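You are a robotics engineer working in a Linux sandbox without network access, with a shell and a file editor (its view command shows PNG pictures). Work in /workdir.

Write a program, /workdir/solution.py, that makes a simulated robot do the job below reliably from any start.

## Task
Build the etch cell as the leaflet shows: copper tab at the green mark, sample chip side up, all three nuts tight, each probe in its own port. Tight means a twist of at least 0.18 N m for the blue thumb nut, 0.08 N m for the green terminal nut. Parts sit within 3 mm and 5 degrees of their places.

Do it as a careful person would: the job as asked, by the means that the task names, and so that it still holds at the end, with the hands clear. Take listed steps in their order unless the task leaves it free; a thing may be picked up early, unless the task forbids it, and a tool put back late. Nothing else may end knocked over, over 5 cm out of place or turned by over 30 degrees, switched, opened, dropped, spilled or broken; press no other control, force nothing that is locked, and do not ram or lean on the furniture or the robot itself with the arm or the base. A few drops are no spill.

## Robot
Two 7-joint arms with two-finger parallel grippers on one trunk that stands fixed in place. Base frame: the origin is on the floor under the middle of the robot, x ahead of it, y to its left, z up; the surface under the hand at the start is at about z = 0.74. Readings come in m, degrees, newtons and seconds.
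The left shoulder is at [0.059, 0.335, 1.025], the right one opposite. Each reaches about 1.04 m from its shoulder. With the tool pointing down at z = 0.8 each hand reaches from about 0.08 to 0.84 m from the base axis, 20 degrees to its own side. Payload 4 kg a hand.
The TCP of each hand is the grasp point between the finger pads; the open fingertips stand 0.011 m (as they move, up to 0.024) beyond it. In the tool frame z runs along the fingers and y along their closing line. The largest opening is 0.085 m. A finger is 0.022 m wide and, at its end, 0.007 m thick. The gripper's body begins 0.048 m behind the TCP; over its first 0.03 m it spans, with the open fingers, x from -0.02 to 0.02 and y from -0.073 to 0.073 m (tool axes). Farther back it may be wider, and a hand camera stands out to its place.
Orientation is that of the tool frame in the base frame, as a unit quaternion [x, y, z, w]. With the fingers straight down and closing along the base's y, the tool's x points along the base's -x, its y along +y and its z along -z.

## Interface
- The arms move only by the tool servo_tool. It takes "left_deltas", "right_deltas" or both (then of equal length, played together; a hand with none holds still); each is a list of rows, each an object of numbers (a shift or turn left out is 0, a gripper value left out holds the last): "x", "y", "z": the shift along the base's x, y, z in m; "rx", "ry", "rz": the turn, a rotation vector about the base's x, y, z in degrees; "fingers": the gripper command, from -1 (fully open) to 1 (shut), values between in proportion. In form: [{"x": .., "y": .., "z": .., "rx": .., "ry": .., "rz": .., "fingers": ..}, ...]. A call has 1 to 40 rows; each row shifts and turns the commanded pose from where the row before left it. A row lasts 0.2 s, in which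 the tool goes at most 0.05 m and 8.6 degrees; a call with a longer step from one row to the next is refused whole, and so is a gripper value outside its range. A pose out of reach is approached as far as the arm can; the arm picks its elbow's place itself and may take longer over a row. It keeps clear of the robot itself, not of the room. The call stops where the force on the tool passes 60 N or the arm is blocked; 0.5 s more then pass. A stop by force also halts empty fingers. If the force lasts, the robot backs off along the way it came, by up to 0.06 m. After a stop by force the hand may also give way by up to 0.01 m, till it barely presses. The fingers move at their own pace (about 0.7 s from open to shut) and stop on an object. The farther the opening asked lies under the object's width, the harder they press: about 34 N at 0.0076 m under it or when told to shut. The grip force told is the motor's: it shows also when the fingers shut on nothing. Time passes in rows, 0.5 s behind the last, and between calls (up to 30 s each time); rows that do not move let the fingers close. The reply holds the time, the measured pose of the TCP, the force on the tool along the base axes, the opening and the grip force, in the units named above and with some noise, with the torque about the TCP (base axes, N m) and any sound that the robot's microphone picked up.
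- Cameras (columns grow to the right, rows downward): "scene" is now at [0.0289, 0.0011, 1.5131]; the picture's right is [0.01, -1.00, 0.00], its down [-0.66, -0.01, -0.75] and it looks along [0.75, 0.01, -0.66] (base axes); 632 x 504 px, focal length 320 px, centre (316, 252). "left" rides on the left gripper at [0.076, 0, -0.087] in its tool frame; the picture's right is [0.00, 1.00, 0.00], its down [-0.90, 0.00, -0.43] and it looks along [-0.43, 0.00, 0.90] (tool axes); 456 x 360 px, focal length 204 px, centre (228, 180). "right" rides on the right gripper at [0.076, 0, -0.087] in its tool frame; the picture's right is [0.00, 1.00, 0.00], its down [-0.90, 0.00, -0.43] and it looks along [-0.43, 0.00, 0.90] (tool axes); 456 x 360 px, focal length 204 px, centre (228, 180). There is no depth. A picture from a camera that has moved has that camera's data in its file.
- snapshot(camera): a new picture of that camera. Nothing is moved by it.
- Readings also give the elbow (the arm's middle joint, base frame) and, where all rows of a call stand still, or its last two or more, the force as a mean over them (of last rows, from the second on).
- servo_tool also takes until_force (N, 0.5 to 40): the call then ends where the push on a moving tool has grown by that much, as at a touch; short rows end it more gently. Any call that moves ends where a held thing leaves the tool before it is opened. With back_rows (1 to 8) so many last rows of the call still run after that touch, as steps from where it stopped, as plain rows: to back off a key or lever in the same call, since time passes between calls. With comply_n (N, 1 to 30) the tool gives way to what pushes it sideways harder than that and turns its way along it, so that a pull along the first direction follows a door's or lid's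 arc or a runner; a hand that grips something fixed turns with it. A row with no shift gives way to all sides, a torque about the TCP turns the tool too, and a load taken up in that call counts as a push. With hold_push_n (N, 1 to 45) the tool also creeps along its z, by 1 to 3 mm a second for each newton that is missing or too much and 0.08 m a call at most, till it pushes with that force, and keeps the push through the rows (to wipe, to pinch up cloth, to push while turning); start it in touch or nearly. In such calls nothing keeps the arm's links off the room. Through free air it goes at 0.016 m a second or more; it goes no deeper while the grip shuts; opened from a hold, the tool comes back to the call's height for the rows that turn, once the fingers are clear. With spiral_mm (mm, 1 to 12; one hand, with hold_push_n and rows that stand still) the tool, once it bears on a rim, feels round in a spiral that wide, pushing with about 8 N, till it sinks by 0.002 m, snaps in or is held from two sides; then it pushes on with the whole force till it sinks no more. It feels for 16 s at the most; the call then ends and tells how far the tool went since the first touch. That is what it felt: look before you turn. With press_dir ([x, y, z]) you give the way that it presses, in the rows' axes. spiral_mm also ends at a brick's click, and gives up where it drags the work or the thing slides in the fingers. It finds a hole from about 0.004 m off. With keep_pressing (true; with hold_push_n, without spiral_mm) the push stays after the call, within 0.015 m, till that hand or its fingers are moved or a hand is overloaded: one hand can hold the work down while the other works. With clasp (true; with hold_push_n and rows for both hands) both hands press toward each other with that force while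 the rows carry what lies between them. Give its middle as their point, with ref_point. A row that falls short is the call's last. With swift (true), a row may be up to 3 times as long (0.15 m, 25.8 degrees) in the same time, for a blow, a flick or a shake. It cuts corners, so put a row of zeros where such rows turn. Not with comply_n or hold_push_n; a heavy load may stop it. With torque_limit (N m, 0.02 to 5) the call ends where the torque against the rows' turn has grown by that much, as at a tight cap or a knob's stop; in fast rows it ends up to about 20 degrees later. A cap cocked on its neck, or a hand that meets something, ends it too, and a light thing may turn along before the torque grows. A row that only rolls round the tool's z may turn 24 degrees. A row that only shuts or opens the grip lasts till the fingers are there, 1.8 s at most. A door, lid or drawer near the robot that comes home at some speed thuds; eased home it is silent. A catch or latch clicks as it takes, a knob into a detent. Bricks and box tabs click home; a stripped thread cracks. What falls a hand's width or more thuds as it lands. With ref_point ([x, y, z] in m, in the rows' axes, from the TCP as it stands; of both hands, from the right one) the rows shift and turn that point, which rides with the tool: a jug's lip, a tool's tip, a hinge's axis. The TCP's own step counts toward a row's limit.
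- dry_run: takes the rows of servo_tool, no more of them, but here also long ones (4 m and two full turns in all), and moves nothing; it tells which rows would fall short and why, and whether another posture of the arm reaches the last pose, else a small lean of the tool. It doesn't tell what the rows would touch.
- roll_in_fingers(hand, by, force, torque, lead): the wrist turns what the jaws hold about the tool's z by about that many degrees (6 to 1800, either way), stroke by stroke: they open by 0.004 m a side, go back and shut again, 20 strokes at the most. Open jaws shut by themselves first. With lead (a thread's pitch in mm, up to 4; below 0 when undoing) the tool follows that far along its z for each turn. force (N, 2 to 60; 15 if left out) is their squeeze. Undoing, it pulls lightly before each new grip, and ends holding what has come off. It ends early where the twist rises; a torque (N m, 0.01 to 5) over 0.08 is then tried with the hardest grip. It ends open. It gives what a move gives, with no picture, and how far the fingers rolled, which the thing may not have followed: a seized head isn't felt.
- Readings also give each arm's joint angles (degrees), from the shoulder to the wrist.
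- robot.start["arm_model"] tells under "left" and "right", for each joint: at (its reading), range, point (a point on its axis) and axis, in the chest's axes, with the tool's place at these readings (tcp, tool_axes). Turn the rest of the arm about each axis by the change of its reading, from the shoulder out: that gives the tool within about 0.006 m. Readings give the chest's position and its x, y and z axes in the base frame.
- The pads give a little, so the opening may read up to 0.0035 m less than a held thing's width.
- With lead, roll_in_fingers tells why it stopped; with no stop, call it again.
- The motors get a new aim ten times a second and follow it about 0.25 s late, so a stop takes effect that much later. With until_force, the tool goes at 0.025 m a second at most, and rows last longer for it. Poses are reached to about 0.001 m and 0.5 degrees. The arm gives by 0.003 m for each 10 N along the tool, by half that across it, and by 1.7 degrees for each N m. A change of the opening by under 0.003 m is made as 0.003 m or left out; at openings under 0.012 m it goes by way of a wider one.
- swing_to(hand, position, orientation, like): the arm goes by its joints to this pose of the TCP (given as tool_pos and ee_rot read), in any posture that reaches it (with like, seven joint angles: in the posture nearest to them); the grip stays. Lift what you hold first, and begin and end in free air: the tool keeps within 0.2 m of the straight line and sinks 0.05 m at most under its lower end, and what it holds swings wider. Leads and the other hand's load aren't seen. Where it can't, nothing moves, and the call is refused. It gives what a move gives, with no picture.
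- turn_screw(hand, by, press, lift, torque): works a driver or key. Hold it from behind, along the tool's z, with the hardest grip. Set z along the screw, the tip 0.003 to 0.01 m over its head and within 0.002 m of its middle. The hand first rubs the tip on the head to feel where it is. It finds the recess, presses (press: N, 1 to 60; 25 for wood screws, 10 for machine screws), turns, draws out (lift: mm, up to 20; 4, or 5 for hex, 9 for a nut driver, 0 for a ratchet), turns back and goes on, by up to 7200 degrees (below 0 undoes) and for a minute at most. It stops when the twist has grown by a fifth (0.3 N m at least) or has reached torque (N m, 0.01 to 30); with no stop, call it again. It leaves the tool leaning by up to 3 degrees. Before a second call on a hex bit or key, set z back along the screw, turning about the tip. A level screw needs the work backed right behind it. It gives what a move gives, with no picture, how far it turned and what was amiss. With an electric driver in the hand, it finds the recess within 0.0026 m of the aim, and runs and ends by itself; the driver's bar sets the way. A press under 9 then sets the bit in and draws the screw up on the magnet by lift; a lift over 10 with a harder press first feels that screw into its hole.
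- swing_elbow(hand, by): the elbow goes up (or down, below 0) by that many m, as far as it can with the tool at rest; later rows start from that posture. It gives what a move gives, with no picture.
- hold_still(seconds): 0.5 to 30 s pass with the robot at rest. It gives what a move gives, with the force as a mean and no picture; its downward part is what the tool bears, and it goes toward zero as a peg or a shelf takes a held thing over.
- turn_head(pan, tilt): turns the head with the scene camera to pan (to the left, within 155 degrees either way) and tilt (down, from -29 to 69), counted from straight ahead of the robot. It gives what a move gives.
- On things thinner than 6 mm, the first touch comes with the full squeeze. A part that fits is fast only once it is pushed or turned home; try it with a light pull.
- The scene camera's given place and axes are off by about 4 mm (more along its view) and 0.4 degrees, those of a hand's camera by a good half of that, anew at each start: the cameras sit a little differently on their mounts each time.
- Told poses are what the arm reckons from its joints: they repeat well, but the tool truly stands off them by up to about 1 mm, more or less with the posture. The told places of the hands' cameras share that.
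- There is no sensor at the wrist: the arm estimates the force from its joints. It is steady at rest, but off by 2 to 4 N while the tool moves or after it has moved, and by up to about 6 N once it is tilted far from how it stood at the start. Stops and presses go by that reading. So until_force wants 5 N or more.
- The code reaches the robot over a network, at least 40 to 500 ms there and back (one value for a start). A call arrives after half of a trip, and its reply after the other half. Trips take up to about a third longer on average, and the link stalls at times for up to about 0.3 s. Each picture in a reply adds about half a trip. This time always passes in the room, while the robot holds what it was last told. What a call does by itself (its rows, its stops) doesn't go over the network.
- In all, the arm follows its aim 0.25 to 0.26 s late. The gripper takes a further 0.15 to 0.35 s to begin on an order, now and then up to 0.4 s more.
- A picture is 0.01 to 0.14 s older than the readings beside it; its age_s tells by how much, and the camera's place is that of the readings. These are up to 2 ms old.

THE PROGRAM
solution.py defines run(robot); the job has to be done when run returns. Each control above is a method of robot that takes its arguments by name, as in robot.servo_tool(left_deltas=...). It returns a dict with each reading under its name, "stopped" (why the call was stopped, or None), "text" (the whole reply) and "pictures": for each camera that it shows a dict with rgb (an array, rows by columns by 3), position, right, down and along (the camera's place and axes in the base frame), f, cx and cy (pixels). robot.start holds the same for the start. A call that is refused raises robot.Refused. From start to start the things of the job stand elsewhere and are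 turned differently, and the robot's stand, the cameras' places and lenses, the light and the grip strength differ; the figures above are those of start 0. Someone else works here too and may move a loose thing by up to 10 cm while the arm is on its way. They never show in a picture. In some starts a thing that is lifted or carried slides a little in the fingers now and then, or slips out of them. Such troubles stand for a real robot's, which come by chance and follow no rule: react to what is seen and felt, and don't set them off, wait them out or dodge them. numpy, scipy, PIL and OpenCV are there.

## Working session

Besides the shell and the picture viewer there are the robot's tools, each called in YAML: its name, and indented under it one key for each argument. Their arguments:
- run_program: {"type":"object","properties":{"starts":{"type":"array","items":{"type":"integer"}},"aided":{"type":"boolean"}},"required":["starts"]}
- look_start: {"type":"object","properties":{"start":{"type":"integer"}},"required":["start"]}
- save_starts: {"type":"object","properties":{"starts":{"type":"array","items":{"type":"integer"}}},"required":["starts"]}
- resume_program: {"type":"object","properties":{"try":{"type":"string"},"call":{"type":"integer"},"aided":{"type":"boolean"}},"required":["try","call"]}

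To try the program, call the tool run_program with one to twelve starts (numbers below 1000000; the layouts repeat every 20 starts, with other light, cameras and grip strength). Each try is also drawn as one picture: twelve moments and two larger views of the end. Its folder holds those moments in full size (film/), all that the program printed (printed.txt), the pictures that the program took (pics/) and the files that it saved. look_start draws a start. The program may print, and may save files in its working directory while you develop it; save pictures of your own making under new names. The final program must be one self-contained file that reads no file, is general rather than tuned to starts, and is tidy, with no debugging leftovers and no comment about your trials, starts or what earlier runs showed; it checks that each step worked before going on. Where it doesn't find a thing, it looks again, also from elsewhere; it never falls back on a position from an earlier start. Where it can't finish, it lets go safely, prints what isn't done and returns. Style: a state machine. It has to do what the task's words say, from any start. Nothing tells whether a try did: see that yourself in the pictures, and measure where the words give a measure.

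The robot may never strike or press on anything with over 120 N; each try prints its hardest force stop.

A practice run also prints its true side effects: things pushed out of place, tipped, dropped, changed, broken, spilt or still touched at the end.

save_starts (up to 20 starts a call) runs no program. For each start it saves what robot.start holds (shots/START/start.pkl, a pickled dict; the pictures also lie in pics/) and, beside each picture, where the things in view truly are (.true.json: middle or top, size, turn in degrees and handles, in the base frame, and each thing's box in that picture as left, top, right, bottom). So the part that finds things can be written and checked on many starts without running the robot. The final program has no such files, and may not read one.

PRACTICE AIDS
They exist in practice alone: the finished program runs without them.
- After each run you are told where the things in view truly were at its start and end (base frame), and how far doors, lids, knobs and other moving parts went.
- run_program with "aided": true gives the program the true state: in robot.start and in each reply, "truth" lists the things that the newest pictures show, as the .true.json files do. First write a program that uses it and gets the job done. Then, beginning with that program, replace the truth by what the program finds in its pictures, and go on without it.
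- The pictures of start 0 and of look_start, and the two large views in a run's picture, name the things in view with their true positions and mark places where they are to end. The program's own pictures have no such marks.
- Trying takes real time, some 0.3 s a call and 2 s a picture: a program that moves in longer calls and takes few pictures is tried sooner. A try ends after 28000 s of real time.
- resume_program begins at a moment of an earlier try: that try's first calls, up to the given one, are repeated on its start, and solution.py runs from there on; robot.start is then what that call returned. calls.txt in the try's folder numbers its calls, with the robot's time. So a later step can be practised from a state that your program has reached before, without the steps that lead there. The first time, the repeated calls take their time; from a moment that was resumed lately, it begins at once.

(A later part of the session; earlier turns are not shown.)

```bash
cd /workdir; sed -n 1,330p src/b_vision.py
```

```text
# ---------------------------------------------------------------------------------------------
# Pictures
# ---------------------------------------------------------------------------------------------

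def to_hsv(rgb):
    return cv2.cvtColor(np.float32(rgb).reshape(-1, 1, 3) / 255, cv2.COLOR_RGB2HSV).reshape(rgb.shape)


def sample(image, pixels):
    """The image at an array of pixel positions with two leading axes; zero outside of it."""
    return cv2.remap(image, np.float32(pixels), None, cv2.INTER_LINEAR)


class View:
    """A hand camera's picture. It shares `mount`, the error of the camera's told place, with its hand."""

    def __init__(self, picture, tcp, mount, opening):
        self.rgb = cv2.GaussianBlur(np.float32(picture["rgb"]), (0, 0), 0.6)
        self.focal = picture["f"]
        self.centre = np.array([picture["cx"], picture["cy"]]) - 0.5
        axes = np.array([picture["right"], picture["down"], picture["along"]]).T
        self.tool = frame(tcp, Rotation.from_matrix(axes @ CAMERA_IN_TOOL[:3, :3].T).as_rotvec(degrees=True))
        self.told = self.tool @ CAMERA_IN_TOOL
        self.mount = mount
        self.masks = {}
        self.free = np.zeros(self.rgb.shape[:2], np.float32)
        self.free[2:-2, 2:-2] = 1
        for hull in gripper_hulls(opening):
            corners = cv2.convexHull(np.int32(np.round(self.project(carry(self.tool, hull)))))
            cv2.fillConvexPoly(self.free, corners, 0)
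        self.free = cv2.erode(self.free, np.ones((3, 3), np.uint8))

    def camera(self, mount=None):
        mount = self.mount if mount is None else mount
        return self.told @ frame(mount[:3], mount[3:])

    @property
    def eye(self):
        return self.camera()[:3, 3]

    def project(self, points, mount=None):
        local = carry(inv(self.camera(mount)), points)
        return local[..., :2] / np.maximum(local[..., 2:], 1.0) * self.focal + self.centre

    def on_plane(self, pixel, z):
        ray = self.camera()[:3, :3] @ np.append((pixel - self.centre) / self.focal, 1)
        return self.eye + ray * (z - self.eye[2]) / min(ray[2], -1e-6)

    def scale(self, point):
        """Pixels per millimetre at a point."""
        return self.focal / max(carry(inv(self.camera()), point)[2], 1.0)

    def shows(self, pixels):
        return sample(self.free, pixels[None])[0] > 0.99

    def colours(self, points):
        """The HSV colours at those of the points that are in view."""
        pixels = self.project(points)
        seen = self.shows(pixels)
        return to_hsv(sample(self.rgb, pixels[None])[0])[seen]

    def mask(self, colour):
        if colour not in self.masks:
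            self.masks[colour] = np.uint8((colour.match(to_hsv(self.rgb)) > 0.5) & (self.free > 0))
        return self.masks[colour]

    def trace(self, pixels, normals, span, colour=None, inset=0.0):
        """Finds an edge along each outward normal: its offset, and whether there is a clear one.

        An edge counts for more if it has the colour on its inner side, behind a wall that is inset pixels wide.
        """
        steps = np.arange(-span - 2.5, span + 1.01, 0.5)
        along = normals[:, ::-1] * (1, -1)
        lines = pixels[:, None] + steps[:, None] * normals[:, None]
        profile = sum(sample(self.rgb, lines + k * along[:, None]) for k in (-1, 0, 1)) / 3
        slope = norm(profile[:, 4:] - profile[:, 2:-2], axis=2)
        offsets = steps[3:-1]
        before, peak, after = slope[:, :-2], slope[:, 1:-1], slope[:, 2:]
        merit = np.sqrt(peak) * (peak >= before) * (peak > after) * np.exp(-0.5 * (offsets[1:-1] / span) ** 2)
        if colour is not None:
            inside = sample(self.rgb, lines[:, :-6] - (inset * normals.T).T[:, None])
            merit *= 0.35 + 0.65 * colour.match(to_hsv(inside))
        rows, best = np.arange(len(pixels)), merit.argmax(axis=1)
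        before, peak, after = before[rows, best], peak[rows, best], after[rows, best]
        offset = offsets[1:-1][best] + 0.25 * np.clip((after - before) / np.maximum(2 * peak - before - after, 1e-3), -1, 1)
        return offset, (merit[rows, best] > 0) & (peak > 5)


def solve(residuals, start, centre, sigma, rounds=3, trust=1.0):
    """Robust least squares on residuals in units of their noise, with a normal prior on the unknowns.

    trust, under 1, allows for residuals that are not independent of each other.
    """
    x = np.array(start, float)
    free = np.flatnonzero(sigma)
    for _ in range(rounds):
        r = residuals(x)
        jacobian = np.array([(residuals(x + 0.01 * np.eye(len(x))[i]) - r) / 0.01 for i in free]).T
        weighted = trust * jacobian.T / (1 + (r / 1.5) ** 2)
        prior = np.asarray(sigma, float)[free] ** -2
        x[free] -= np.linalg.solve(weighted @ jacobian + np.diag(prior), weighted @ r + prior * (x - centre)[free])
    return x


@dataclass
class Fit:
    pose: np.ndarray
    quality: float


def best_of(fits):
    return max(fits, key=lambda fit: fit.quality)


# ---------------------------------------------------------------------------------------------
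# Fitting parts to the edges in the pictures
# ---------------------------------------------------------------------------------------------

@lru_cache(maxsize=None)
def edge_samples(kind):
    """Points on the slab's edges, their outward normals, the depth of the wall under each and whether its foot shows."""
    samples = []
    for outline in kind.outlines:
        for start, end in zip(np.array(outline.path[:-1], float), np.array(outline.path[1:], float)):
            length = norm(end - start)
            way = (end - start) / length
            samples += [((*(start + s * way), outline.z), (way[1], -way[0], 0), outline.depth, outline.footed)
                        for s in np.linspace(2.5, length - 2.5, int(length / (3 if length < 60 else 5)))]
    for x, radius, z, depth in kind.holes:
        samples += [(way * radius + (x, 0, z), -way, depth, False) for way in circle(1, 0, 12)]
    return tuple(map(np.array, zip(*samples)))


def hidden(eye, points, thing, margin):
    """Whether the thing's boxes, grown by a margin, stand between the eye and each point."""
    to_local = inv(thing.pose)
    start = carry(to_local, points)
    way = carry(to_local, eye) - start
    way[np.abs(way) < 1e-6] = 1e-6
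    result = np.zeros(len(points), bool)
    for box in thing.kind.boxes:
        corners = box.corners()
        times = (np.array([corners[0] - margin, corners[6] + margin])[:, None] - start) / way
        result |= np.maximum(times.min(axis=0).max(axis=1), 0) < np.minimum(times.max(axis=0).min(axis=1), 1)
    return result


def screened(eye, points, things, margin):
    """Whether any of the things hides each point."""
    return np.any([np.zeros(len(points), bool), *(hidden(eye, points, thing, margin) for thing in things)], axis=0)


def image_normals(view, points, outward, along):
    pixels = view.project(points)
    tangent = view.project(points + 0.5 * along) - pixels
    normals = tangent[:, ::-1] * (1, -1) / np.maximum(norm(tangent, axis=1, keepdims=True), 1e-9)
    sign = np.sign(np.sum(normals * (view.project(points + 0.5 * outward) - pixels), axis=1))
    return pixels, normals * sign[:, None]


@dataclass
class Edges:
    """Model points, and the picture's edges that were matched to them."""
    view: View
    points: np.ndarray
    pixels: np.ndarray
    normals: np.ndarray
    noise: np.ndarray
    sought: int

    def misses(self, pose, mount=None):
        return np.sum((self.view.project(carry(pose, self.points), mount) - self.pixels) * self.normals, axis=1)


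def slab_edges(kind, pose, view, span, others=()):
    """The slab's silhouette, and the top edges over walls that show wide enough to tell both apart."""
    tops, normals, depths, footed = edge_samples(kind)
    feet, outward = tops - depths[:, None] * UP, normals @ pose[:3, :3].T
    pixels, across = image_normals(view, carry(pose, tops), outward, np.cross(pose[:3, 2], outward))
    wall = np.sum((view.project(carry(pose, feet)) - pixels) * across, axis=1)
    at_foot = footed & (wall > 0)
    at_top = ~at_foot | (wall > 2 * span)
    local, outward = np.vstack([tops[at_top], feet[at_foot]]), np.vstack([outward[at_top], outward[at_foot]])
    noise = 0.12 * span + np.append(0.3 * np.clip(wall[at_top], 0, 2.5), 0.15 * np.clip(wall[at_foot], 0, 1.5))

    points = carry(pose, local)
    pixels, across = image_normals(view, points, outward, np.cross(pose[:3, 2], outward))
    seen = view.shows(pixels) & view.shows(pixels + 2 * across) & view.shows(pixels - 2 * across)
    seen &= ~hidden(view.eye, points, Thing(kind, pose), -0.3) & ~screened(view.eye, points, others, 2.0)
    offset, clear = view.trace(pixels, across, span, kind.colour, np.append(0 * wall[at_top], wall[at_foot]))
    use = seen & clear
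    return Edges(view, local[use], (pixels + offset[:, None] * across)[use], across[use], noise[use], int(seen.sum()))


def filled_in(corners, spacing):
    """The corners of a polygon, and points on its longer sides."""
    return np.vstack([np.linspace(start, end, int(norm(end - start) / spacing) + 2)[:-1]
                      for start, end in zip(corners, np.roll(corners, -1, axis=0))])


def round_edges(kind, pose, view, span, others=()):
    """The silhouette of a round part, as far as nothing hides it: its rims' outer arcs and the sides of a shaft."""
    rims = [np.vstack([circle(diameter / 2, z, int(20 + 1.5 * diameter)) for z in ends]) for diameter, *ends in kind.drums]
    shapes = [np.float32(view.project(carry(pose, rim))) for rim in rims]
    parts = [(np.zeros((0, 3)), np.zeros((0, 2)), np.zeros((0, 2)), np.zeros(0, bool), np.zeros(0, bool))]
    for (diameter, bottom, top), rim, shape in zip(kind.drums, rims, shapes):
        corners = np.flatnonzero(~screened(view.eye, carry(pose, rim), others, -1.5))
        if len(corners) < 3 or diameter < 4:
            continue
        local = rim[corners[cv2.convexHull(shape[corners], returnPoints=False)[:, 0]]]
        if top - bottom > 4 * diameter:
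            local = filled_in(local, 4)
        pixels = np.float32(view.project(carry(pose, local)))
        tangents = np.roll(pixels, -1, axis=0) - np.roll(pixels, 1, axis=0)
        across = tangents[:, ::-1] * (1, -1) / np.maximum(norm(tangents, axis=1, keepdims=True), 1e-6)
        seen = view.shows(pixels) & view.shows(pixels + 2 * across)
        for other in shapes:
            if other is not shape:
                seen &= cover(pixels, other, 1.5, 0.1) < 0.5
        offset, clear = view.trace(pixels, across, span, kind.colour if diameter == kind.width else None)
        parts.append((local, pixels + offset[:, None] * across, across, seen, seen & clear))
    local, pixels, across, seen, use = map(np.concatenate, zip(*parts))
    return Edges(view, local[use], pixels[use], across[use], np.full(use.sum(), 0.3 + 0.12 * span), int(seen.sum()))


def face_points(kind):
    """Points on the slab's top faces, a little inside their edges."""
    points, normals, *_ = edge_samples(kind)
    return points - 3 * normals


def face_match(kind, pose, views, others=()):
    """The share of the slab's top that has its colour."""
    colours = []
    for view in views:
        points = carry(pose, face_points(kind))
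        seen = ~hidden(view.eye, points, Thing(kind, pose), -0.3) & ~screened(view.eye, points, others, 1.0)
        if seen.any():
            colours.append(view.colours(points[seen]))
    colours = np.vstack(colours) if colours else np.zeros((0, 3))
    if len(colours) < 10:
        return 0.0
    return float(surface_match(kind, colours).mean())


def surface_match(kind, hsv):
    match = kind.colour.match(hsv)
    if kind is COPPER:      # glare bleaches the bare metal
        match = np.maximum(match, 0.6 * Colour(value=(0.93, 2)).match(hsv))
    return match


NARROW, WIDE = (3, 2, 2), (7, 5, 3, 2, 2)       # how many pixels far edges are sought, round by round


def fit_edges(kind, guess, views, sigma, spans=WIDE, others=(), axes=None, known=False):
    """Fits the pose to the edges. sigma tells how well the guess is known, in the given axes or the part's own.

    Unless it is known what part this is, its colour has to suit too.
    """
    axes = guess if axes is None else axes
    slab = isinstance(kind, Slab)

    def pose_at(v):
        return axes @ frame(v[:3], v[3:]) @ inv(axes) @ guess

    x = np.zeros(6)
    for span in spans:
        found = [(slab_edges if slab else round_edges)(kind, pose_at(x), view, span, others) for view in views]
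        if sum(len(edges.points) for edges in found) < (20 if slab else 8):
            return Fit(guess, 0.0)
        x = solve(lambda v: np.concatenate([e.misses(pose_at(v)) / e.noise for e in found]),
                  x, np.zeros(6), sigma, trust=1.0 if slab else 0.3)
    pose = pose_at(x)
    close = sum(np.sum(np.abs(edges.misses(pose)) < 0.7 + edges.noise) for edges in found)
    share = close / sum(edges.sought for edges in found)
    colour = face_match(kind, pose, views, others) / 0.5 if slab else round_match(kind, pose, views) / 0.4
    return Fit(pose, share * (1.0 if known else min(1.0, colour)))


def fit_slab(kind, guess, views, others):
    """Fits a slab that lies flat or leans on something."""
    flat = fit_edges(kind, level(guess[:3, 3], yaw_of(guess)), views, (10, 10, 8, 0, 0, 5), others=others)
    fits = [fit_edges(kind, pose, views, (10, 10, 8, 4, 4, 5), others=others) for pose in (guess, flat.pose)]
    if 0.25 < best_of(fits).quality < 0.75:
        starts = [turned(guess, lean * guess[:3, 1], middle_of(kind, guess)) for lean in (-14, 0, 14)]
        fits += [fit_edges(kind, pose, views, (10, 10, 8, 6, 6, 5), (12, 9, *WIDE), others) for pose in starts]
    fit = best_of(fits)
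    return fit if fit.quality > flat.quality + 0.02 or tilt_of(fit.pose) < 5 else flat


WORKSPACE = ((230, -700), (870, 700))


def top_view(kind, views, z, xs, ys):
    """The views blended on a level plane: where they show it, the slab's colour there and the edges' tensor."""
    grid = np.dstack([*np.meshgrid(xs, ys), np.full((len(ys), len(xs)), z)])
    total, weights = 0.0, 0.0
    for view in views:
        pixels = view.project(grid)
        top = sample(view.rgb, pixels)
        weight = cv2.erode(np.float32(sample(view.free, pixels) > 0.99), np.ones((3, 3), np.uint8))
        weight *= np.float32((view.eye[2] - z) / norm(grid - view.eye, axis=2)) ** 10
        along_x, along_y = (cv2.Sobel(top, cv2.CV_32F, *order, scale=0.2) for order in ((1, 0), (0, 1)))
        tensor = [np.sum(a * b, axis=2) for a, b in ((along_x, along_x), (along_x, along_y), (along_y, along_y))]
        total = total + weight * np.float32([surface_match(kind, to_hsv(top)), *tensor])
        weights = weights + weight
    return np.float32(weights > 0), *(total / np.maximum(weights, 1e-12))


def slab_candidates(kind, views, z, count=4):
    """Rough poses of a slab whose underside is near z, by matching its outline in a top view."""
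    cell = 4.0
    outline = kind.outlines[0]
    xs, ys = (np.arange(low - 60, high + 60, cell) for low, high in zip(*WORKSPACE))
    valid, match, xx, xy, yy = top_view(kind, views, z + outline.z, xs, ys)
    local, normals, *_ = edge_samples(kind)
    on_outline = (local[:, 2] == outline.z) & (np.abs(normals).max(axis=1) == 1)
    local, normals = local[on_outline], normals[on_outline]
    inside = local - (3 if kind is BODY else 8) * normals
    half = int(np.abs(local[:, :2]).max() * 1.45 / cell) + 2

    def mean_over(image, points, yaw):
        kernel = np.zeros((2 * half + 1,) * 2, np.float32)
        cells = np.int32(np.round(carry(level((0, 0, 0), yaw), points)[:, :2] / cell)) + half
        np.add.at(kernel, (cells[:, 1], cells[:, 0]), 1 / len(points))
        seen, total = (cv2.filter2D(a, -1, kernel, borderType=cv2.BORDER_CONSTANT) for a in (valid, image * valid))
        return (total / np.maximum(seen, 0.6)).clip(0)
```

```bash
cd /workdir; sed -n 331,660p src/b_vision.py
```

```text
    best, best_yaw = np.zeros(valid.shape), np.zeros(valid.shape)
    for yaw in np.arange(0, 360 // len(kind.turns), 4):
        score = mean_over(match, inside, yaw)
        for axis, power in ((0, 0.4), (1, 0.8)):
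            c, s, _ = heading(yaw + 90 * axis)
            across = (c * c * xx + 2 * c * s * xy + s * s * yy).clip(0)
            edge = np.float32(np.clip((np.sqrt(across) - np.sqrt((xx + yy - across).clip(0))) / 18, 0, 1))
            score = score * mean_over(edge, local[np.abs(normals[:, axis]) == 1], yaw) ** power
        best_yaw[score > best] = yaw
        best = np.maximum(best, score)
    poses = []
    while len(poses) < count and best.max() > 0.15:
        row, column = np.unravel_index(best.argmax(), best.shape)
        poses.append(level((xs[column], ys[row], z), best_yaw[row, column]))
        cv2.circle(best, (int(column), int(row)), int(kind.width / 2 / cell), 0, -1)
    return poses


def in_workspace(point):
    return bool(np.all(point[:2] > WORKSPACE[0]) and np.all(point[:2] < WORKSPACE[1]))


# ---------------------------------------------------------------------------------------------
# Finding round parts by drawing them into the picture
# ---------------------------------------------------------------------------------------------

def patches(view, colour):
    """The middle and the area of each patch of a colour."""
    _, _, stats, middles = cv2.connectedComponentsWithStats(view.mask(colour))
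    return [(middle, area) for middle, area in zip(middles[1:], stats[1:, cv2.CC_STAT_AREA]) if area >= 8]


def cover(pixels, corners, swell, blur):
    """How much of each pixel the convex hull of the corners covers, in a blurred picture."""
    hull = cv2.convexHull(np.float32(corners))[:, 0]
    outward = (np.roll(hull, -1, axis=0) - hull)[:, ::-1] * np.float32((1, -1))
    outward /= np.maximum(norm(outward, axis=1, keepdims=True), 1e-6)
    distance = (outward @ pixels.T - np.sum(outward * hull, axis=1, keepdims=True)).max(axis=0)
    return 0.5 - 0.5 * np.tanh((distance - np.float32(swell)) / np.float32(blur))


class Window:
    """The pixels on and round a part, and the background that they would show without it."""

    def __init__(self, kind, pose, view, blur, others):
        self.view, self.blur = view, np.hypot(1.2 * blur, 1.1)
        eye = carry(inv(pose), view.eye)[2]
        self.shapes = []        # the walls and faces as convex shapes, the farthest first
        for diameter, bottom, top in kind.drums_toward(eye):
            middle = carry(pose, [(0, 0, (bottom + top) / 2)])
            if top < kind.high and screened(view.eye, middle, others, 0)[0]:
                continue
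            face = top if 2 * eye > bottom + top else bottom
            self.shapes += [np.vstack([circle(diameter / 2, z) for z in (bottom, top)]), circle(diameter / 2, face)]
            bore = circle(kind.bore / 2, face)
        if kind.bore:
            self.shapes.append(bore)

        part = np.zeros(view.free.shape, np.uint8)
        for shape in self.shapes:
            cv2.fillConvexPoly(part, cv2.convexHull(np.int32(np.round(view.project(carry(pose, shape))))), 1)
        left, top, width, height = cv2.boundingRect(part)
        left, top = max(left - 16, 0), max(top - 16, 0)
        area = np.s_[top:top + height + 32, left:left + width + 32]
        rgb, free, part = view.rgb[area], view.free[area], part[area]
        part = part | (grown(part, 6) & view.mask(kind.colour)[area])
        outside = free * (1 - grown(part, 2))
        background = sum(share * cv2.GaussianBlur(np.dstack([rgb * outside[..., None], outside]), (0, 0), reach)
                         for share, reach in ((1, 1), (1e-3, 6)))
        background = background[..., :3] / np.maximum(background[..., 3:], 1e-12)
        change = cv2.GaussianBlur((rgb - background) * (free * grown(part, 2))[..., None], (0, 0), blur)
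        use = grown(part, int(1.5 + blur)) * free > 0
        if blur > 1.5:
            use[::2] = use[:, ::2] = False
        self.pixels = np.float32(np.argwhere(use)[:, ::-1] + (left, top))
        self.background = cv2.GaussianBlur(background, (0, 0), blur)[use]
        self.colours = self.background + change[use]

    def misses(self, pose, swell):
        """The picture less the drawn part, whose shapes get the colours and shading that suit best."""
        slope = (self.pixels - self.pixels.mean(axis=0)).T / 20
        open_share, layers = 1.0, []
        for index, shape in reversed(list(enumerate(self.shapes))):
            share = open_share * cover(self.pixels, self.view.project(carry(pose, shape)), swell, self.blur)
            layers += [share] if index % 2 else [share, *(share * slope)]
            open_share = open_share - share
        layers = np.array(layers)
        own = self.colours - open_share[:, None] * self.background
        return own - layers.T @ np.linalg.solve(layers @ layers.T + 0.01 * np.eye(len(layers)), layers @ own)

    def explained(self, pose, swell):
        left, whole = (np.minimum(norm(change, axis=1), 60) ** 2
                       for change in (self.misses(pose, swell), self.colours - self.background))
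        return 1 - left.sum() / (whole + 1).sum()


def grown(mask, by):
    return cv2.dilate(mask, cv2.getStructuringElement(cv2.MORPH_ELLIPSE, (2 * by + 1,) * 2))


def round_match(kind, pose, views):
    """The share of the part's coloured drum that has its colour."""
    points = carry(pose, np.vstack([circle(0.36 * kind.width, z) for z in (kind.high - 1, kind.high)]))
    hsv = np.vstack([np.zeros((0, 3)), *(view.colours(points) for view in views)])
    matches = np.maximum(kind.colour.paled(0.4).match(hsv), kind.colour.bleached().match(hsv))
    return float(matches.mean()) if len(matches) >= 10 else 0.0


def nudged(kind, pose, by):
    """The pose of a round part, shifted and turned about its middle in its own axes."""
    return pose @ frame(kind.middle * UP) @ frame(by[:3], by[3:6]) @ frame(-kind.middle * UP)


def fit_round(kind, guess, views, sigma, others=()):
    """Fits the pose to the pictures. sigma tells how well the guess is known, in the part's own axes."""
    x = np.zeros(7)     # the last unknown is how much the lens widens or narrows the shapes
    for blur in (2.5, 1.6, 0.7, 0.7):
        windows = [Window(kind, nudged(kind, guess, x), view, blur, others) for view in views]
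        windows = [window for window in windows if len(window.pixels) > 25]
        if not windows:
            return Fit(guess, 0.0)
        x = solve(lambda v: np.concatenate([w.misses(nudged(kind, guess, v), v[6]).ravel() for w in windows]) / (20 * blur),
                  x, np.zeros(7), (*sigma, 0.2), trust=0.06 * blur ** 3)
    pose = nudged(kind, guess, x)
    explained = np.mean([window.explained(pose, x[6]) for window in windows])
    return Fit(pose, float(explained) * min(1.0, round_match(kind, pose, views) / 0.4))


class Patch:
    """The pixels on and round a part, and how much of each has the part's colour."""

    def __init__(self, kind, pose, view, blur):
        self.kind, self.view, self.blur = kind, view, np.hypot(1.2 * blur, 0.8)
        middle = middle_of(kind, pose)
        reach = min(0.8 * np.hypot(kind.width, kind.high - kind.low) * view.scale(middle) + 2 * blur, 60)
        steps = np.arange(-reach, reach, max(1.0, 0.7 * blur))
        pixels = np.dstack(np.meshgrid(steps, steps)).reshape(-1, 2)
        pixels = np.float32(pixels[norm(pixels, axis=1) < reach] + view.project(middle))
        mask = cv2.GaussianBlur(np.float32(view.mask(kind.colour.paled(0.6))), (0, 0), blur)
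        seen = view.shows(pixels)
        self.pixels, self.shares = pixels[seen], sample(mask, pixels[None])[0][seen]

    def misses(self, pose, swell):
        """The part drawn at this pose less the picture. Its narrow drums and its bore are not coloured."""
        kind, drawn = self.kind, 0.0
        eye = carry(inv(pose), self.view.eye)[2]

        def covered(points, grow):
            return cover(self.pixels, self.view.project(carry(pose, points)), grow, self.blur)

        for diameter, bottom, top in kind.drums_toward(eye):
            coloured = diameter > 0.9 * kind.width
            rims = np.vstack([circle(diameter / 2, z) for z in (bottom, top)])
            drawn += (coloured - drawn) * covered(rims, swell if coloured else -swell)
        if kind.bore and not 0 < eye < kind.height:
            drawn *= 1 - 0.6 * covered(circle(kind.bore / 2, kind.height if eye > 0 else 0), -swell)
        return drawn - self.shares


def fit_patch(kind, guess, views, sigma):
    """Fits the pose to the part's colour alone, which shadows and shiny steel don't mislead."""
    x = np.zeros(7)
    for blur in (2.5, 1.5, 0.8, 0.8):
        patches = [Patch(kind, nudged(kind, guess, x), view, blur) for view in views]
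        patches = [patch for patch in patches if len(patch.pixels) > 25]
        if not patches:
            return Fit(guess, 0.0)

        def misses(v):
            return np.concatenate([patch.misses(nudged(kind, guess, v), v[6]) for patch in patches])

        x = solve(lambda v: misses(v) / 0.2, x, np.zeros(7), (*sigma, 0.3), trust=0.3)
        x[6] = np.clip(x[6], -1.5, 1.5)
    return Fit(nudged(kind, guess, x), 1 - 1.3 * np.sum(misses(x) ** 2) / sum(np.sum(p.shares ** 2) + 1 for p in patches))


def centred_at(kind, point, tilt=0.0, way=0.0):
    """The pose of a round part with its middle at the point, tilted toward a bearing."""
    return level(point, way) @ frame(turn=(0, tilt, 0)) @ frame(-kind.middle * UP)


def pin_contrast(pose, views):
    """How much warmer in colour the brass pin of a probe at this pose is than the head round it."""
    def warmth(view, points):
        return sample(view.rgb, view.project(carry(pose, points))[None])[0] @ (1, 0, -1)

    pin = list(product(range(-2, 3), range(-2, 3), (70, 72, 74)))
    return sum(warmth(view, pin).max() - np.median(warmth(view, circle(5.5, 67))) for view in views) / max(len(views), 1)


def confirmed(kind, fit, views):
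    """The fit, with its quality lowered unless the part's colour fills its shape."""
    quality = min(fit.quality, 0.25 + fit_patch(kind, fit.pose, views, (1, 1, 1, 0, 0, 0)).quality)
    if kind is BLACK_PROBE:     # only its pin tells it from the black rack
        quality *= min(1.0, pin_contrast(fit.pose, views) / 30)
    return Fit(fit.pose, quality)


def fit_standing(kind, point, views, others):
    """Fits a round part that stands upright or leans on something."""
    upright = fit_round(kind, centred_at(kind, point), views, (8, 8, 8, 0, 0, 0), others)
    point = middle_of(kind, upright.pose) if upright.quality > 0.5 else point
    leaning = best_of(fit_round(kind, centred_at(kind, point, 20, way), views, (4, 4, 4, 20, 20, 0), others)
                      for way in range(0, 360, 90))
    fit = leaning if 12 < tilt_of(leaning.pose) < 50 and leaning.quality > upright.quality + 0.012 else upright
    return confirmed(kind, fit, views)


def shaft_contrast(pose, views):
    """How much the shaft of a probe that lies at this pose stands out from both of its sides."""
    line, side = carry(pose, np.outer(np.linspace(4, 38, 12), UP)), 5 * np.cross(pose[:3, 2], UP)
    left, shaft, right = (np.vstack([sample(view.rgb, view.project(line + k * side)[None])[0] for view in views]) for k in (-1, 0, 1))
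    return np.median(np.minimum(norm(shaft - left, axis=1), norm(shaft - right, axis=1)))


def fit_fallen(kind, point, views):
    """Fits a round part that lies on its side, or a nut that stands on its head."""
    poses = [centred_at(kind, point, 90, way) for way in range(0, 360, 45)] + [centred_at(kind, point, 180)] * (kind in NUTS)
    fit = best_of(fit_patch(kind, pose, views, (8, 8, 8, 25, 3, 0)) for pose in poses)
    if kind in PROBES:      # its head looks the same either way round
        fit.pose = max((nudged(kind, fit.pose, (0, 0, 0, way + off, 0, 0)) for way in (0, 180) for off in (0, -2, 2, -4, 4)),
                       key=lambda pose: shaft_contrast(pose, views))
        fit.quality *= min(1.0, shaft_contrast(fit.pose, views) / 20)
    return fit


def chip_right_way_round(pose, views):
    """The sample at this pose or turned over, whichever has its pale chip on the face where the views show it."""
    votes = 0.0
    for view in views:
        eye = carry(inv(pose), view.eye)
        middle, rim = (sample(view.rgb, view.project(carry(pose, circle(radius, CHIP.height * (eye[2] > 0))))[None])[0]
                       for radius in (2.5, 10.5))
        votes += eye[2] / norm(eye) * np.clip(norm(middle.mean(axis=0) - np.median(rim, axis=0)) - 30, -10, 20)
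    return pose if votes > 0 else nudged(CHIP, pose, (0, 0, 0, 180, 0, 0))


def shows_chip(pose, views):
    """Whether the sample lies flat at this upright pose, chip side up."""
    return max(round_match(CHIP, pose, [view]) for view in views) > 0.75 and tilt_of(chip_right_way_round(pose, views)) < 90


def fit_any_way_up(kind, point, views, others=()):
    if kind in PROBES:
        return fit_fallen(kind, point, views)
    fit = fit_standing(kind, point, views, others)
    if fit.quality < 0.85 or underside(kind, fit.pose) < TABLE_Z - 2.5:
        fit = best_of([fit, fit_fallen(kind, point, views)])
    return Fit(chip_right_way_round(fit.pose, views), fit.quality) if kind is CHIP else fit


def round_candidates(kind, views, z):
    """Points near height z where the views show a patch of the part's colour and size, the surest first."""
    sightings = []
    for view in views:
        for pixel, area in patches(view, kind.colour):
            point = view.on_plane(pixel, z)
            size = area / (kind.width * max(kind.width, kind.high - kind.low) * view.scale(point) ** 2)
            if in_workspace(point) and 0.2 < size < 2.2:
                sightings.append(point)
    points = []
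    while sightings:
        group = max(([p for p in sightings if norm(p - seed) < 13] for seed in sightings), key=len)
        points.append(np.mean(group, axis=0))
        sightings = [p for p in sightings if norm(p - points[-1]) > 14]
    return points


def hidden_share(eye, point, others):
    """How much of the point's surroundings other things hide from the eye."""
    return screened(eye, point + circle(10, 4, 12), others, -1).mean()


def nearest_views(views, point, others):
    """Up to three of the views that show the point and its surroundings, the nearest first."""
    showing = [view for view in views if view.shows(view.project(point + circle(12, 0, 8))).all()]
    shares = [hidden_share(view.eye, point, others) for view in showing]
    clear = [view for view, share in zip(showing, shares) if share < min(shares) + 0.3]
    return sorted(clear, key=lambda view: norm(view.eye - point))[:3]


# ---------------------------------------------------------------------------------------------
# Calibrating a hand camera
# ---------------------------------------------------------------------------------------------

def pad_edges(view, span):
    """The outlines of the wide open finger pads, matched in the picture."""
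    samples = []
    for side in (-1, 1):
        y, z = side * WIDEST / 2, 10.05
        samples += [((-10.2, y, z - back), (0, -side, 0), (0, 0, 1)) for back in np.linspace(5, 20, 5)]
        samples += [((x, y, z), (0, -side, 0), (1, 0, 0)) for x in np.linspace(-7, 7, 5)]
        samples += [((9.3, y + side * out, z), (1, 0, 0), (0, 1, 0)) for out in (2, 3, 4, 5)]
    local, outward, along = np.array(samples, float).transpose(1, 0, 2)
    axes = view.tool[:3, :3].T
    pixels, across = image_normals(view, carry(view.tool, local), outward @ axes, along @ axes)
    offset, clear = view.trace(pixels, across, span, Colour(value=(-1, 0.4)))
    found = pixels + offset[:, None] * across
    use = clear & (sample(view.rgb, (found + 3 * across)[None])[0].max(axis=1) > 100)
    return Edges(view, local[use], found[use], across[use], np.full(use.sum(), 0.15 * span), len(local))


def calibrate(views, base):
    """Finds the views' mount error from the finger pads and from the base seen from several sides."""
    mount = views[0].mount
    x = np.zeros(6)
    for span in (9, 6, 4, 3, 2, 2):
        pads = [pad_edges(view, span) for view in views]
        pose = base @ level(x[:3], x[5])
        edges = [slab_edges(BASE, pose, view, span) for view in views]

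        def residuals(v):
            moved = base @ level(v[:3], v[5])
            return np.concatenate([e.misses(moved, v[6:]) / e.noise for e in edges]
                                  + [e.misses(e.view.tool, v[6:]) / e.noise for e in pads])

        result = solve(residuals, np.append(x, mount), np.zeros(12), (20, 20, 3, 0, 0, 5, 3, 3, 3, 0.3, 0.3, 0.3), 4)
        x, mount[:] = result[:6], result[6:]
    pose = base @ level(x[:3], x[5])
    close = sum(np.sum(np.abs(e.misses(pose)) < 0.7 + e.noise) for e in edges)
    return Fit(pose, close / max(sum(e.sought for e in edges), 1))
```

```bash
cd /workdir; cat src/c_arm.py src/d_plan.py
```

```text
# ---------------------------------------------------------------------------------------------
# Moving the arms
# ---------------------------------------------------------------------------------------------

class Trouble(Exception):
    """A step did not work out."""


class Link:
    """The robot's controls and its newest readings."""

    def __init__(self, robot):
        self.robot = robot
        self.readings = dict(robot.start)

    def call(self, control, **arguments):
        try:
            reply = getattr(self.robot, control)(**arguments)
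        except self.robot.Refused as refusal:
            raise Trouble(f"{control} was refused: {refusal}") from refusal
        self.readings.update(reply)
        return reply


WRIST_BACK = 309.5      # from the TCP to the middle of the wrist
REACH = 724.0           # from the shoulder to the wrist, with the elbow still a little bent
POSTURES = {"left": [0, 45, -45, 70, 35, 75, 50], "right": [-20, 40, -60, 90, 35, 70, 50]}


def rows_between(poses):
    return [dict(zip(("x", "y", "z", "rx", "ry", "rz"),
                     map(float, (*(end[:3, 3] - start[:3, 3]) / 1000, *turn_between(start, end)))))
            for start, end in zip(poses, poses[1:])]


def straight(start, end, step, turn):
    """Poses on the straight way from start to end, no farther apart than this step and turn."""
    count = int(max(norm((end - start)[:3, 3]) / step, norm(turn_between(start, end)) / turn)) + 1
    return [between(start, end, share) for share in np.linspace(0, 1, count + 1)]


def fingers_row(opening):
    return {"fingers": float(np.clip(1 - 2 * opening / WIDEST, -1, 1))}


class Hand:
    def __init__(self, link, name):
        self.link, self.name = link, name
        self.side = 1 if name == "left" else -1
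        shoulder = np.dot(link.readings["arm_model"][name]["point"][1], link.readings["chest axes"])
        self.shoulder = 1000 * (shoulder + link.readings["chest position"])
        self.mount = np.zeros(6)    # the error of its camera's told place
        self.height_error = 0.0     # and of its own told height
        self.calibrated = False
        self.aim = None             # where it was last sent
        self.parked = False

    def reading(self, what):
        return self.link.readings[f"{self.name}_{what}"]

    @property
    def pose(self):
        return frame(1000 * np.array(self.reading("tool_pos")) - self.height_error * UP,
                     Rotation.from_quat(self.reading("ee_rot")).as_rotvec(degrees=True))

    @property
    def opening(self):
        return 1000 * self.reading("opening")

    def holds(self, width):
        return width - 5 < self.opening < width + 3

    def look(self):
        """Lets the arm settle and takes a picture."""
        self.link.call("hold_still", seconds=0.5)
        picture = self.link.call("snapshot", camera=self.name)["pictures"][self.name]
        return View(picture, self.pose[:3, 3], self.mount, self.opening)

    # Where the arm can go

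    def arm(self, pose):
        """From the shoulder to the wrist."""
        return pose[:3, 3] - WRIST_BACK * pose[:3, 2] - self.shoulder

    def attitude(self, pose):
        """The tool's lean as a rotation vector, and its roll: 0 with the camera toward the shoulder."""
        lean = turn_onto(-UP, pose[:3, 2])
        yaw = bearing(-(frame(turn=-lean) @ pose)[:3, 0])
        return lean, (self.side * (yaw - bearing(self.arm(pose))) + 32) % 360 - 32

    def upright(self, position, roll=90.0):
        return tool_pose(position, bearing(position - self.shoulder) + self.side * roll)

    def within_reach(self, pose):
        """The pose, drawn toward the shoulder at its height as far as need be."""
        arm = self.arm(pose)
        excess = norm(arm[:2]) - np.sqrt(max((REACH + 4) ** 2 - arm[2] ** 2, 0))
        return shifted(pose, -max(excess, 0) * heading(bearing(arm)))

    def facing(self, point, distance, roll):
        """The tool pointing down at the point from this far, and leaning outward if the arm is short of it."""
        pose = self.upright(point + distance * UP, roll) @ frame((10, 0, 0))
        lean = np.degrees(min(apart(pose, self.within_reach(pose)) / (distance + WRIST_BACK), 0.3))
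        return self.within_reach(turned(pose, lean * np.cross(heading(bearing(point - self.shoulder)), UP), point))

    def path(self, start, goal, step):
        """Poses from start to goal, eased at both ends, that don't turn the last joint through its stop."""
        def place(pose):
            lean, roll = self.attitude(pose)
            return np.array([*pose[:3, 3], *lean, bearing(self.arm(pose)) + self.side * roll])

        first, change = place(start), place(goal) - place(start)
        count = int(1.5 * max(norm(change[:3]) / step, (norm(change[3:6]) + abs(change[6])) / 8)) + 2
        shares = np.linspace(0, 1, count + 1)[1:]
        places = first + np.outer(shares ** 2 * (3 - 2 * shares), change)
        return [self.within_reach(frame(p[:3], p[3:6]) @ tool_pose((0, 0, 0), p[6])) for p in places]

    def can_follow(self, poses):
        """Asks the robot whether the arm gets through these poses, one after the other."""
        route = [self.pose]
        for pose in poses:
            route += self.path(route[-1], pose, 1000)[::-6][::-1]
        reply = self.link.call("dry_run", **{f"{self.name}_deltas": rows_between(route)[:40]})
        return f"{self.name} hand would fall short" not in reply

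    # Moves

    def origin(self):
        """Where the next move counts from. The arm settles with some scatter, so a small error is only partly made up for."""
        pose = self.pose
        if self.aim is None or norm((self.aim - pose)[:3, 3]) > 2.5:
            return pose
        return between(pose, self.aim, 0.6)

    def follow(self, route, **options):
        """Goes through these poses, a row for each; returns why it was stopped, if it was."""
        rows, self.aim, self.parked = rows_between(route), None, False
        for first in range(0, len(rows), 40):
            stopped = self.link.call("servo_tool", **{f"{self.name}_deltas": rows[first:first + 40]}, **options)["stopped"]
            if stopped:
                return stopped
        self.aim = route[-1]
        return None

    def move(self, *goals, step=45.0):
        """Goes through free air by way of these poses."""
        route = [self.origin()]
        for goal in goals:
            route += self.path(route[-1], goal, step)
        stopped = self.follow(route)
        if stopped or norm(self.pose[:3, 3] - route[-1][:3, 3]) > 5:
            raise Trouble(f"the {self.name} hand did not get where it was sent: {stopped or 'it fell short'}")

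    def travel(self, goal, height, step=45.0):
        """Goes up till the TCP is at least this high, across, and down to the goal."""
        start = self.pose
        corners = [at_height(pose, height) for pose in (start, goal) if pose[2, 3] < height - 3]
        self.move(*corners, goal, step=step)

    def feel(self, goal, step, force=7.0):
        """Goes straight to the goal in short steps; returns whether it got there without a touch."""
        return not self.follow(straight(self.origin(), goal, step, 2), until_force=force)

    def drag(self, shift):
        """Presses a little on what the fingertips touch, and moves sideways."""
        start = self.pose
        self.follow([start, *straight(raised(start, -1.5), shifted(raised(start, -2), shift), 2, 2)], until_force=20)

    def set_fingers(self, opening):
        self.link.call("servo_tool", **{f"{self.name}_deltas": [fingers_row(opening)]})

    def stroke(self, start, by, width, thread):
        """Takes a nut anew at start and turns it by a part of a turn; returns whether it ran freely."""
        rows = [fingers_row(width + 6), *rows_between(straight(self.origin(), start, 5, 8)), fingers_row(width - 1.5)]
        self.aim = None if self.link.call("servo_tool", **{f"{self.name}_deltas": rows})["stopped"] else start
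        end = raised(turned(start, -by * UP, start[:3, 3]), -thread.pitch * by / 360)
        return self.aim is not None and not self.follow(straight(start, end, 5, 8), torque_limit=thread.twist)

    def screw(self, by, thread):
        """Turns a nut down by so many degrees at most; returns how far it went, and whether it became tight."""
        self.aim = None
        reply = self.link.call("roll_in_fingers", hand=self.name, by=by, lead=thread.pitch, torque=thread.twist)
        stopped = reply["stopped"] or ""
        slipping = re.search(r"slip, at about ([\d.]+) N m", stopped)
        tight = "torque asked for" in stopped or bool(slipping) and float(slipping[1]) > 1.1 * thread.tight
        if stopped and not tight:
            raise Trouble(f"the screwing was stopped: {stopped}")
        return reply["fingers rolled"], tight

    def spiral(self):
        """Feels round for the hole that the held part has just missed, and lets the part down into it."""
        self.aim = None
        self.link.call("servo_tool", **{f"{self.name}_deltas": [{}] * 3}, hold_push_n=5, spiral_mm=4, press_dir=[0, 0, -1])

    def park(self):
        """Goes out of the other hand's way; if it can, by the joints and into the arm's usual posture."""
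        if self.parked:
            return
        pose = tool_pose((420, self.side * 520, 980), self.side * 90)
        try:
            self.link.call("swing_to", hand=self.name, position=(pose[:3, 3] / 1000).tolist(),
                           orientation=Rotation.from_matrix(pose[:3, :3]).as_quat().tolist(), like=POSTURES[self.name])
            self.aim = None
        except Trouble:
            self.move(pose)
        self.parked = True


# ---------------------------------------------------------------------------------------------
# Choosing a grasp
# ---------------------------------------------------------------------------------------------

FINGER_GAP = 5.0        # on each side of a part, with the fingers open round it
CRAMPED_GAP = 3.0       # where there is no room for more
LIFT = 55.0
DRAG = 20.0


def room_among(things, points, padding=0.0):
    """The smallest gap between the points and the things, each taken as a column that stands on the table."""
    padding = np.broadcast_to(padding, len(points))
    if np.any(points[:, 2] - padding < TABLE_Z + 0.5):
        return 0.0
    room = 20.0
    for thing in things:
        hull = carry(thing.pose, thing.kind.hull())
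        near = np.all((points > (*hull.min(axis=0)[:2] - 30, 0)) & (points < hull.max(axis=0) + 30), axis=1)
        if not near.any():
            continue
        if isinstance(thing.kind, Round):
            middle = hull.mean(axis=0)
            gaps = norm((points[near] - middle)[:, :2], axis=1) - norm((hull - middle)[:, :2], axis=1).max()
            columns = [(gaps, points[near, 2] - hull[:, 2].max())]
        else:
            x, y, z = carry(inv(thing.pose), points[near]).T
            columns = [(np.hypot((abs(x - box.x) - box.length / 2).clip(0), (abs(y - box.y) - box.width / 2).clip(0)),
                        z - box.top) for box in thing.kind.boxes]
        for gaps, heights in columns:
            room = np.min((gaps - padding[near])[heights - padding[near] < 0.5], initial=room)
    return room


def hand_room(things, tool, width, gap=FINGER_GAP):
    """The room that the hand has there, with the fingers shut on this width or open round it."""
    return min(room_among(things, carry(tool, points), padding) for points, padding in map(hand_points, (width, width + 2 * gap)))


def part_room(things, kind, pose):
    """The room round a part that rests at this pose."""
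    points = carry(pose, kind.hull() if isinstance(kind, Round) else edge_samples(kind)[0])
    points[:, 2] = points[:, 2].clip(min=underside(kind, pose) + 2)
    return room_among(things, points)


@dataclass
class Plan:
    hand: Hand
    grip: np.ndarray    # the tool's pose in the part's frame
    start: np.ndarray   # the part's pose as it is taken
    goal: np.ndarray    # and as it is let go
    gap: float          # between each open finger and the part


@dataclass(eq=False)
class Target:
    """Where a part may be put."""
    poses: list
    entry: float = 0.0
    lowest_tips: float = TIP_GAP    # over the part's lowest point
    along_axis: bool = False        # whether the tool has to be in line with the part


def stances(hand, poses, grip, lift):
    """Those of the part's poses at which the arm can hold it by this grip, each with a cost, the best first."""
    result = []
    for pose in poses:
        tool = pose @ grip
        if tool[2, 2] > -0.33:
            continue
        lean, roll = hand.attitude(tool)
        reach = norm(hand.arm(raised(tool, lift)))
        outward = -tool[:3, 2] @ heading(bearing(hand.arm(tool)))
        if 300 < reach < REACH and 20 < roll < 270 and outward < 0.5:
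            leaning = norm(lean) / 10 + (max(norm(lean) - 45, 0) / 12) ** 2 + 4 * max(outward, 0)
            result.append((leaning + (abs(roll - 110) / 70) ** 2 + max(reach - 695, 0) / 10, pose))
    return sorted(result, key=lambda stance: stance[0])


def grip_band(kind):
    """The middle and the half height of the band of the part's side that the fingers may take."""
    low, high = (kind.low, kind.high) if isinstance(kind, Round) else (kind.boxes[0].bottom, kind.boxes[0].top)
    half = min(high - low, 20) / 2
    return high - half, half


def grips(kind, target):
    """Grips that have the edge of the fingertips at the middle of the band, each with a cost."""
    middle, _ = grip_band(kind)
    if isinstance(kind, Round):
        sites, pitches = [(0, 0)], (0,) if target.along_axis else range(-180, 180, 5)
    else:
        sites = product((-27, 27) if kind is COPPER else (-24, -12, 0, 12, 24), (0, 180))
        pitches = np.arange(-25, 25.1, 2.5)
    for (x, yaw), pitch in product(sites, pitches):
        yield abs(x) / 10, tool_pose((x, 0, middle), yaw, pitch) @ frame((0, 0, -fingertip(kind.width)))


def deepest(kind, pose, grip, lowest_tips):
    """How much deeper the grip can be before the fingertips come too near to what the part rests on."""
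    tool = pose @ grip
    tips = carry(tool, [(x, 0, fingertip(kind.width)) for x in (-PAD_HALF, PAD_HALF)])
    return (tips[:, 2].min() - underside(kind, pose) - lowest_tips) / -tool[2, 2]


def overlap(kind, grip):
    """Over what height the pads bear on the part's side."""
    middle, half = grip_band(kind)
    tips = carry(grip, (0, 0, fingertip(kind.width)))
    xs = (0,) if isinstance(kind, Round) else tips[0] + np.linspace(-9, 9, 7)
    x, _, z = carry(inv(grip), [(x, 0, middle + z) for x in xs for z in np.linspace(-half, half, 81)]).T
    return 2 * half * np.mean((abs(x) < PAD_HALF - 1.5) & (z < fingertip(kind.width)))


def roomiest(options, grip, kind, things, gap=FINGER_GAP):
    """The cheapest of the stances in which the hand has room, with its cost."""
    best = (np.inf, None)
    for cost, pose in options:
        if cost >= best[0]:
            break
        room = hand_room(things, pose @ grip, kind.width, gap)
        if isinstance(kind, Slab):
            points, padding = hand_points(kind.width + 2 * gap)
            room = min(room, 2 * room_among([Thing(kind, pose)], carry(pose @ grip, points), padding))
        if room > 0.5:
            best = min(best, (cost + 0.6 * max(8 - room, 0) + 8 * max(1.8 - room, 0), pose), key=lambda stance: stance[0])
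    return best


def plan_moves(thing, target, hands, obstacles, gap=FINGER_GAP):
    """Ways for one hand to take the thing to the target, the best first."""
    kind = thing.kind
    starts = [thing.pose] if isinstance(kind, Slab) else spun(thing.pose)
    shifts = (0,) if isinstance(kind, Slab) or target.along_axis else (0, -3, 3, -5, 5, -7, 7)
    options = []
    for hand, (grip_cost, shallow) in product(hands, list(grips(kind, target))):
        picks = stances(hand, starts, shallow, LIFT)
        places = picks and stances(hand, target.poses, shallow, target.entry + 15)
        for shift in shifts if places else ():
            grip = shallow @ frame((shift, 0, 0))
            depth = min(grip_band(kind)[1], deepest(kind, picks[0][1], grip, TIP_GAP),
                        deepest(kind, places[0][1], grip, target.lowest_tips))
            for less in (0, 2, 4):
                deep = grip @ frame((0, 0, depth - less))
                bearing_height = overlap(kind, deep)
                if bearing_height > 1.9:
                    cost = grip_cost + abs(shift) / 3 + less / 2 + 20 / bearing_height
                    options.append((cost + picks[0][0] + places[0][0], cost, hand, deep, picks, places))
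    found = []
    for bound, cost, hand, grip, picks, places in sorted(options, key=lambda option: option[0]):
        while found and found[0][0] <= bound:
            yield found.pop(0)[1]
        pick_cost, start = roomiest(picks, grip, kind, obstacles, gap)
        place_cost, goal = roomiest(places if start is not None else (), grip, kind, obstacles)
        if goal is not None:
            found.append((cost + pick_cost + place_cost, Plan(hand, grip, start, goal, gap)))
            found.sort(key=lambda entry: entry[0])
    yield from (plan for _, plan in found)


def drag_shifts(thing, obstacles, enough):
    """Short shifts of the thing, the best first: away from other things till it has enough room, then toward the robot."""
    def merit(shift):
        rooms = [part_room(obstacles, thing.kind, shifted(thing.pose, share * shift)) for share in (0.25, 0.5, 1)]
        return np.minimum(rooms, enough).sum() - 0.2 * norm((thing.pose[:3, 3] + shift)[:2] - (450, 0))

    return sorted((DRAG * heading(way) for way in range(0, 360, 15)), key=merit, reverse=True)


def plan_drags(thing, shifts, hands, obstacles):
    """Ways to draw the thing along under the shut fingertips: a hand, its pose on the thing, and one of the shifts."""
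    kind, pose = thing.kind, thing.pose
    if isinstance(kind, Round):
        top = carry(pose, [circle(kind.width / 2, z) for z in (kind.low, kind.high)])[..., 2].max()
        spots = [(*middle_of(kind, pose)[:2], top)]
    else:
        spots = carry(pose, [(x, 0, kind.boxes[0].top) for x in (-24, 24)])
    places = [place for spot in spots for place in spun(level(spot))]
    options = []
    for pitch, roll, x, y in product(range(-30, 31, 15), range(-30, 31, 15), (-8, 0, 8), (-5, 0, 5)):
        grip = DOWN @ frame(turn=(roll, pitch, 0)) @ frame((-x, -y, -fingertip(0)))
        corners = carry(grip, list(product((-PAD_HALF, PAD_HALF), (-7, 7), (fingertip(0),))))
        if corners[:, 2].min() > -1.6:      # the point x, y of the fingertips is all but their lowest
            options += [(cost + np.hypot(x, y) / 8, hand, place @ grip)
                        for hand in hands for cost, place in stances(hand, places, grip, LIFT)]
    options.sort(key=lambda option: option[0])
    for shift, (_, hand, tool) in product(shifts, options):
        if all(hand_room(obstacles, shifted(tool, share * shift), 0, 0) > 1 for share in (0, 0.5, 1)):
            yield hand, tool, shift


def spun(pose):
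    """The poses in which a round part looks the same; in finer steps if it lies, for the hand then leans by them."""
    return [pose @ level((0, 0, 0), yaw) for yaw in np.arange(0, 360, 7.5 if abs(pose[2, 2]) < 0.5 else 15)]


def free_spot(base, obstacles, radius):
    """A place on the bare table in front of the base, for both hands."""
    def merit(spot):
        ring = np.vstack([circle(r, TABLE_Z + 1) for r in np.arange(0, radius + 1, 15)]) + (*spot, 0)
        return 20 * room_among(obstacles, ring) - norm(spot - base[:2, 3]) - abs(spot[1]) / 2

    return max((np.array(spot, float) for spot in product(range(370, 500, 20), range(-180, 181, 30))), key=merit)
```

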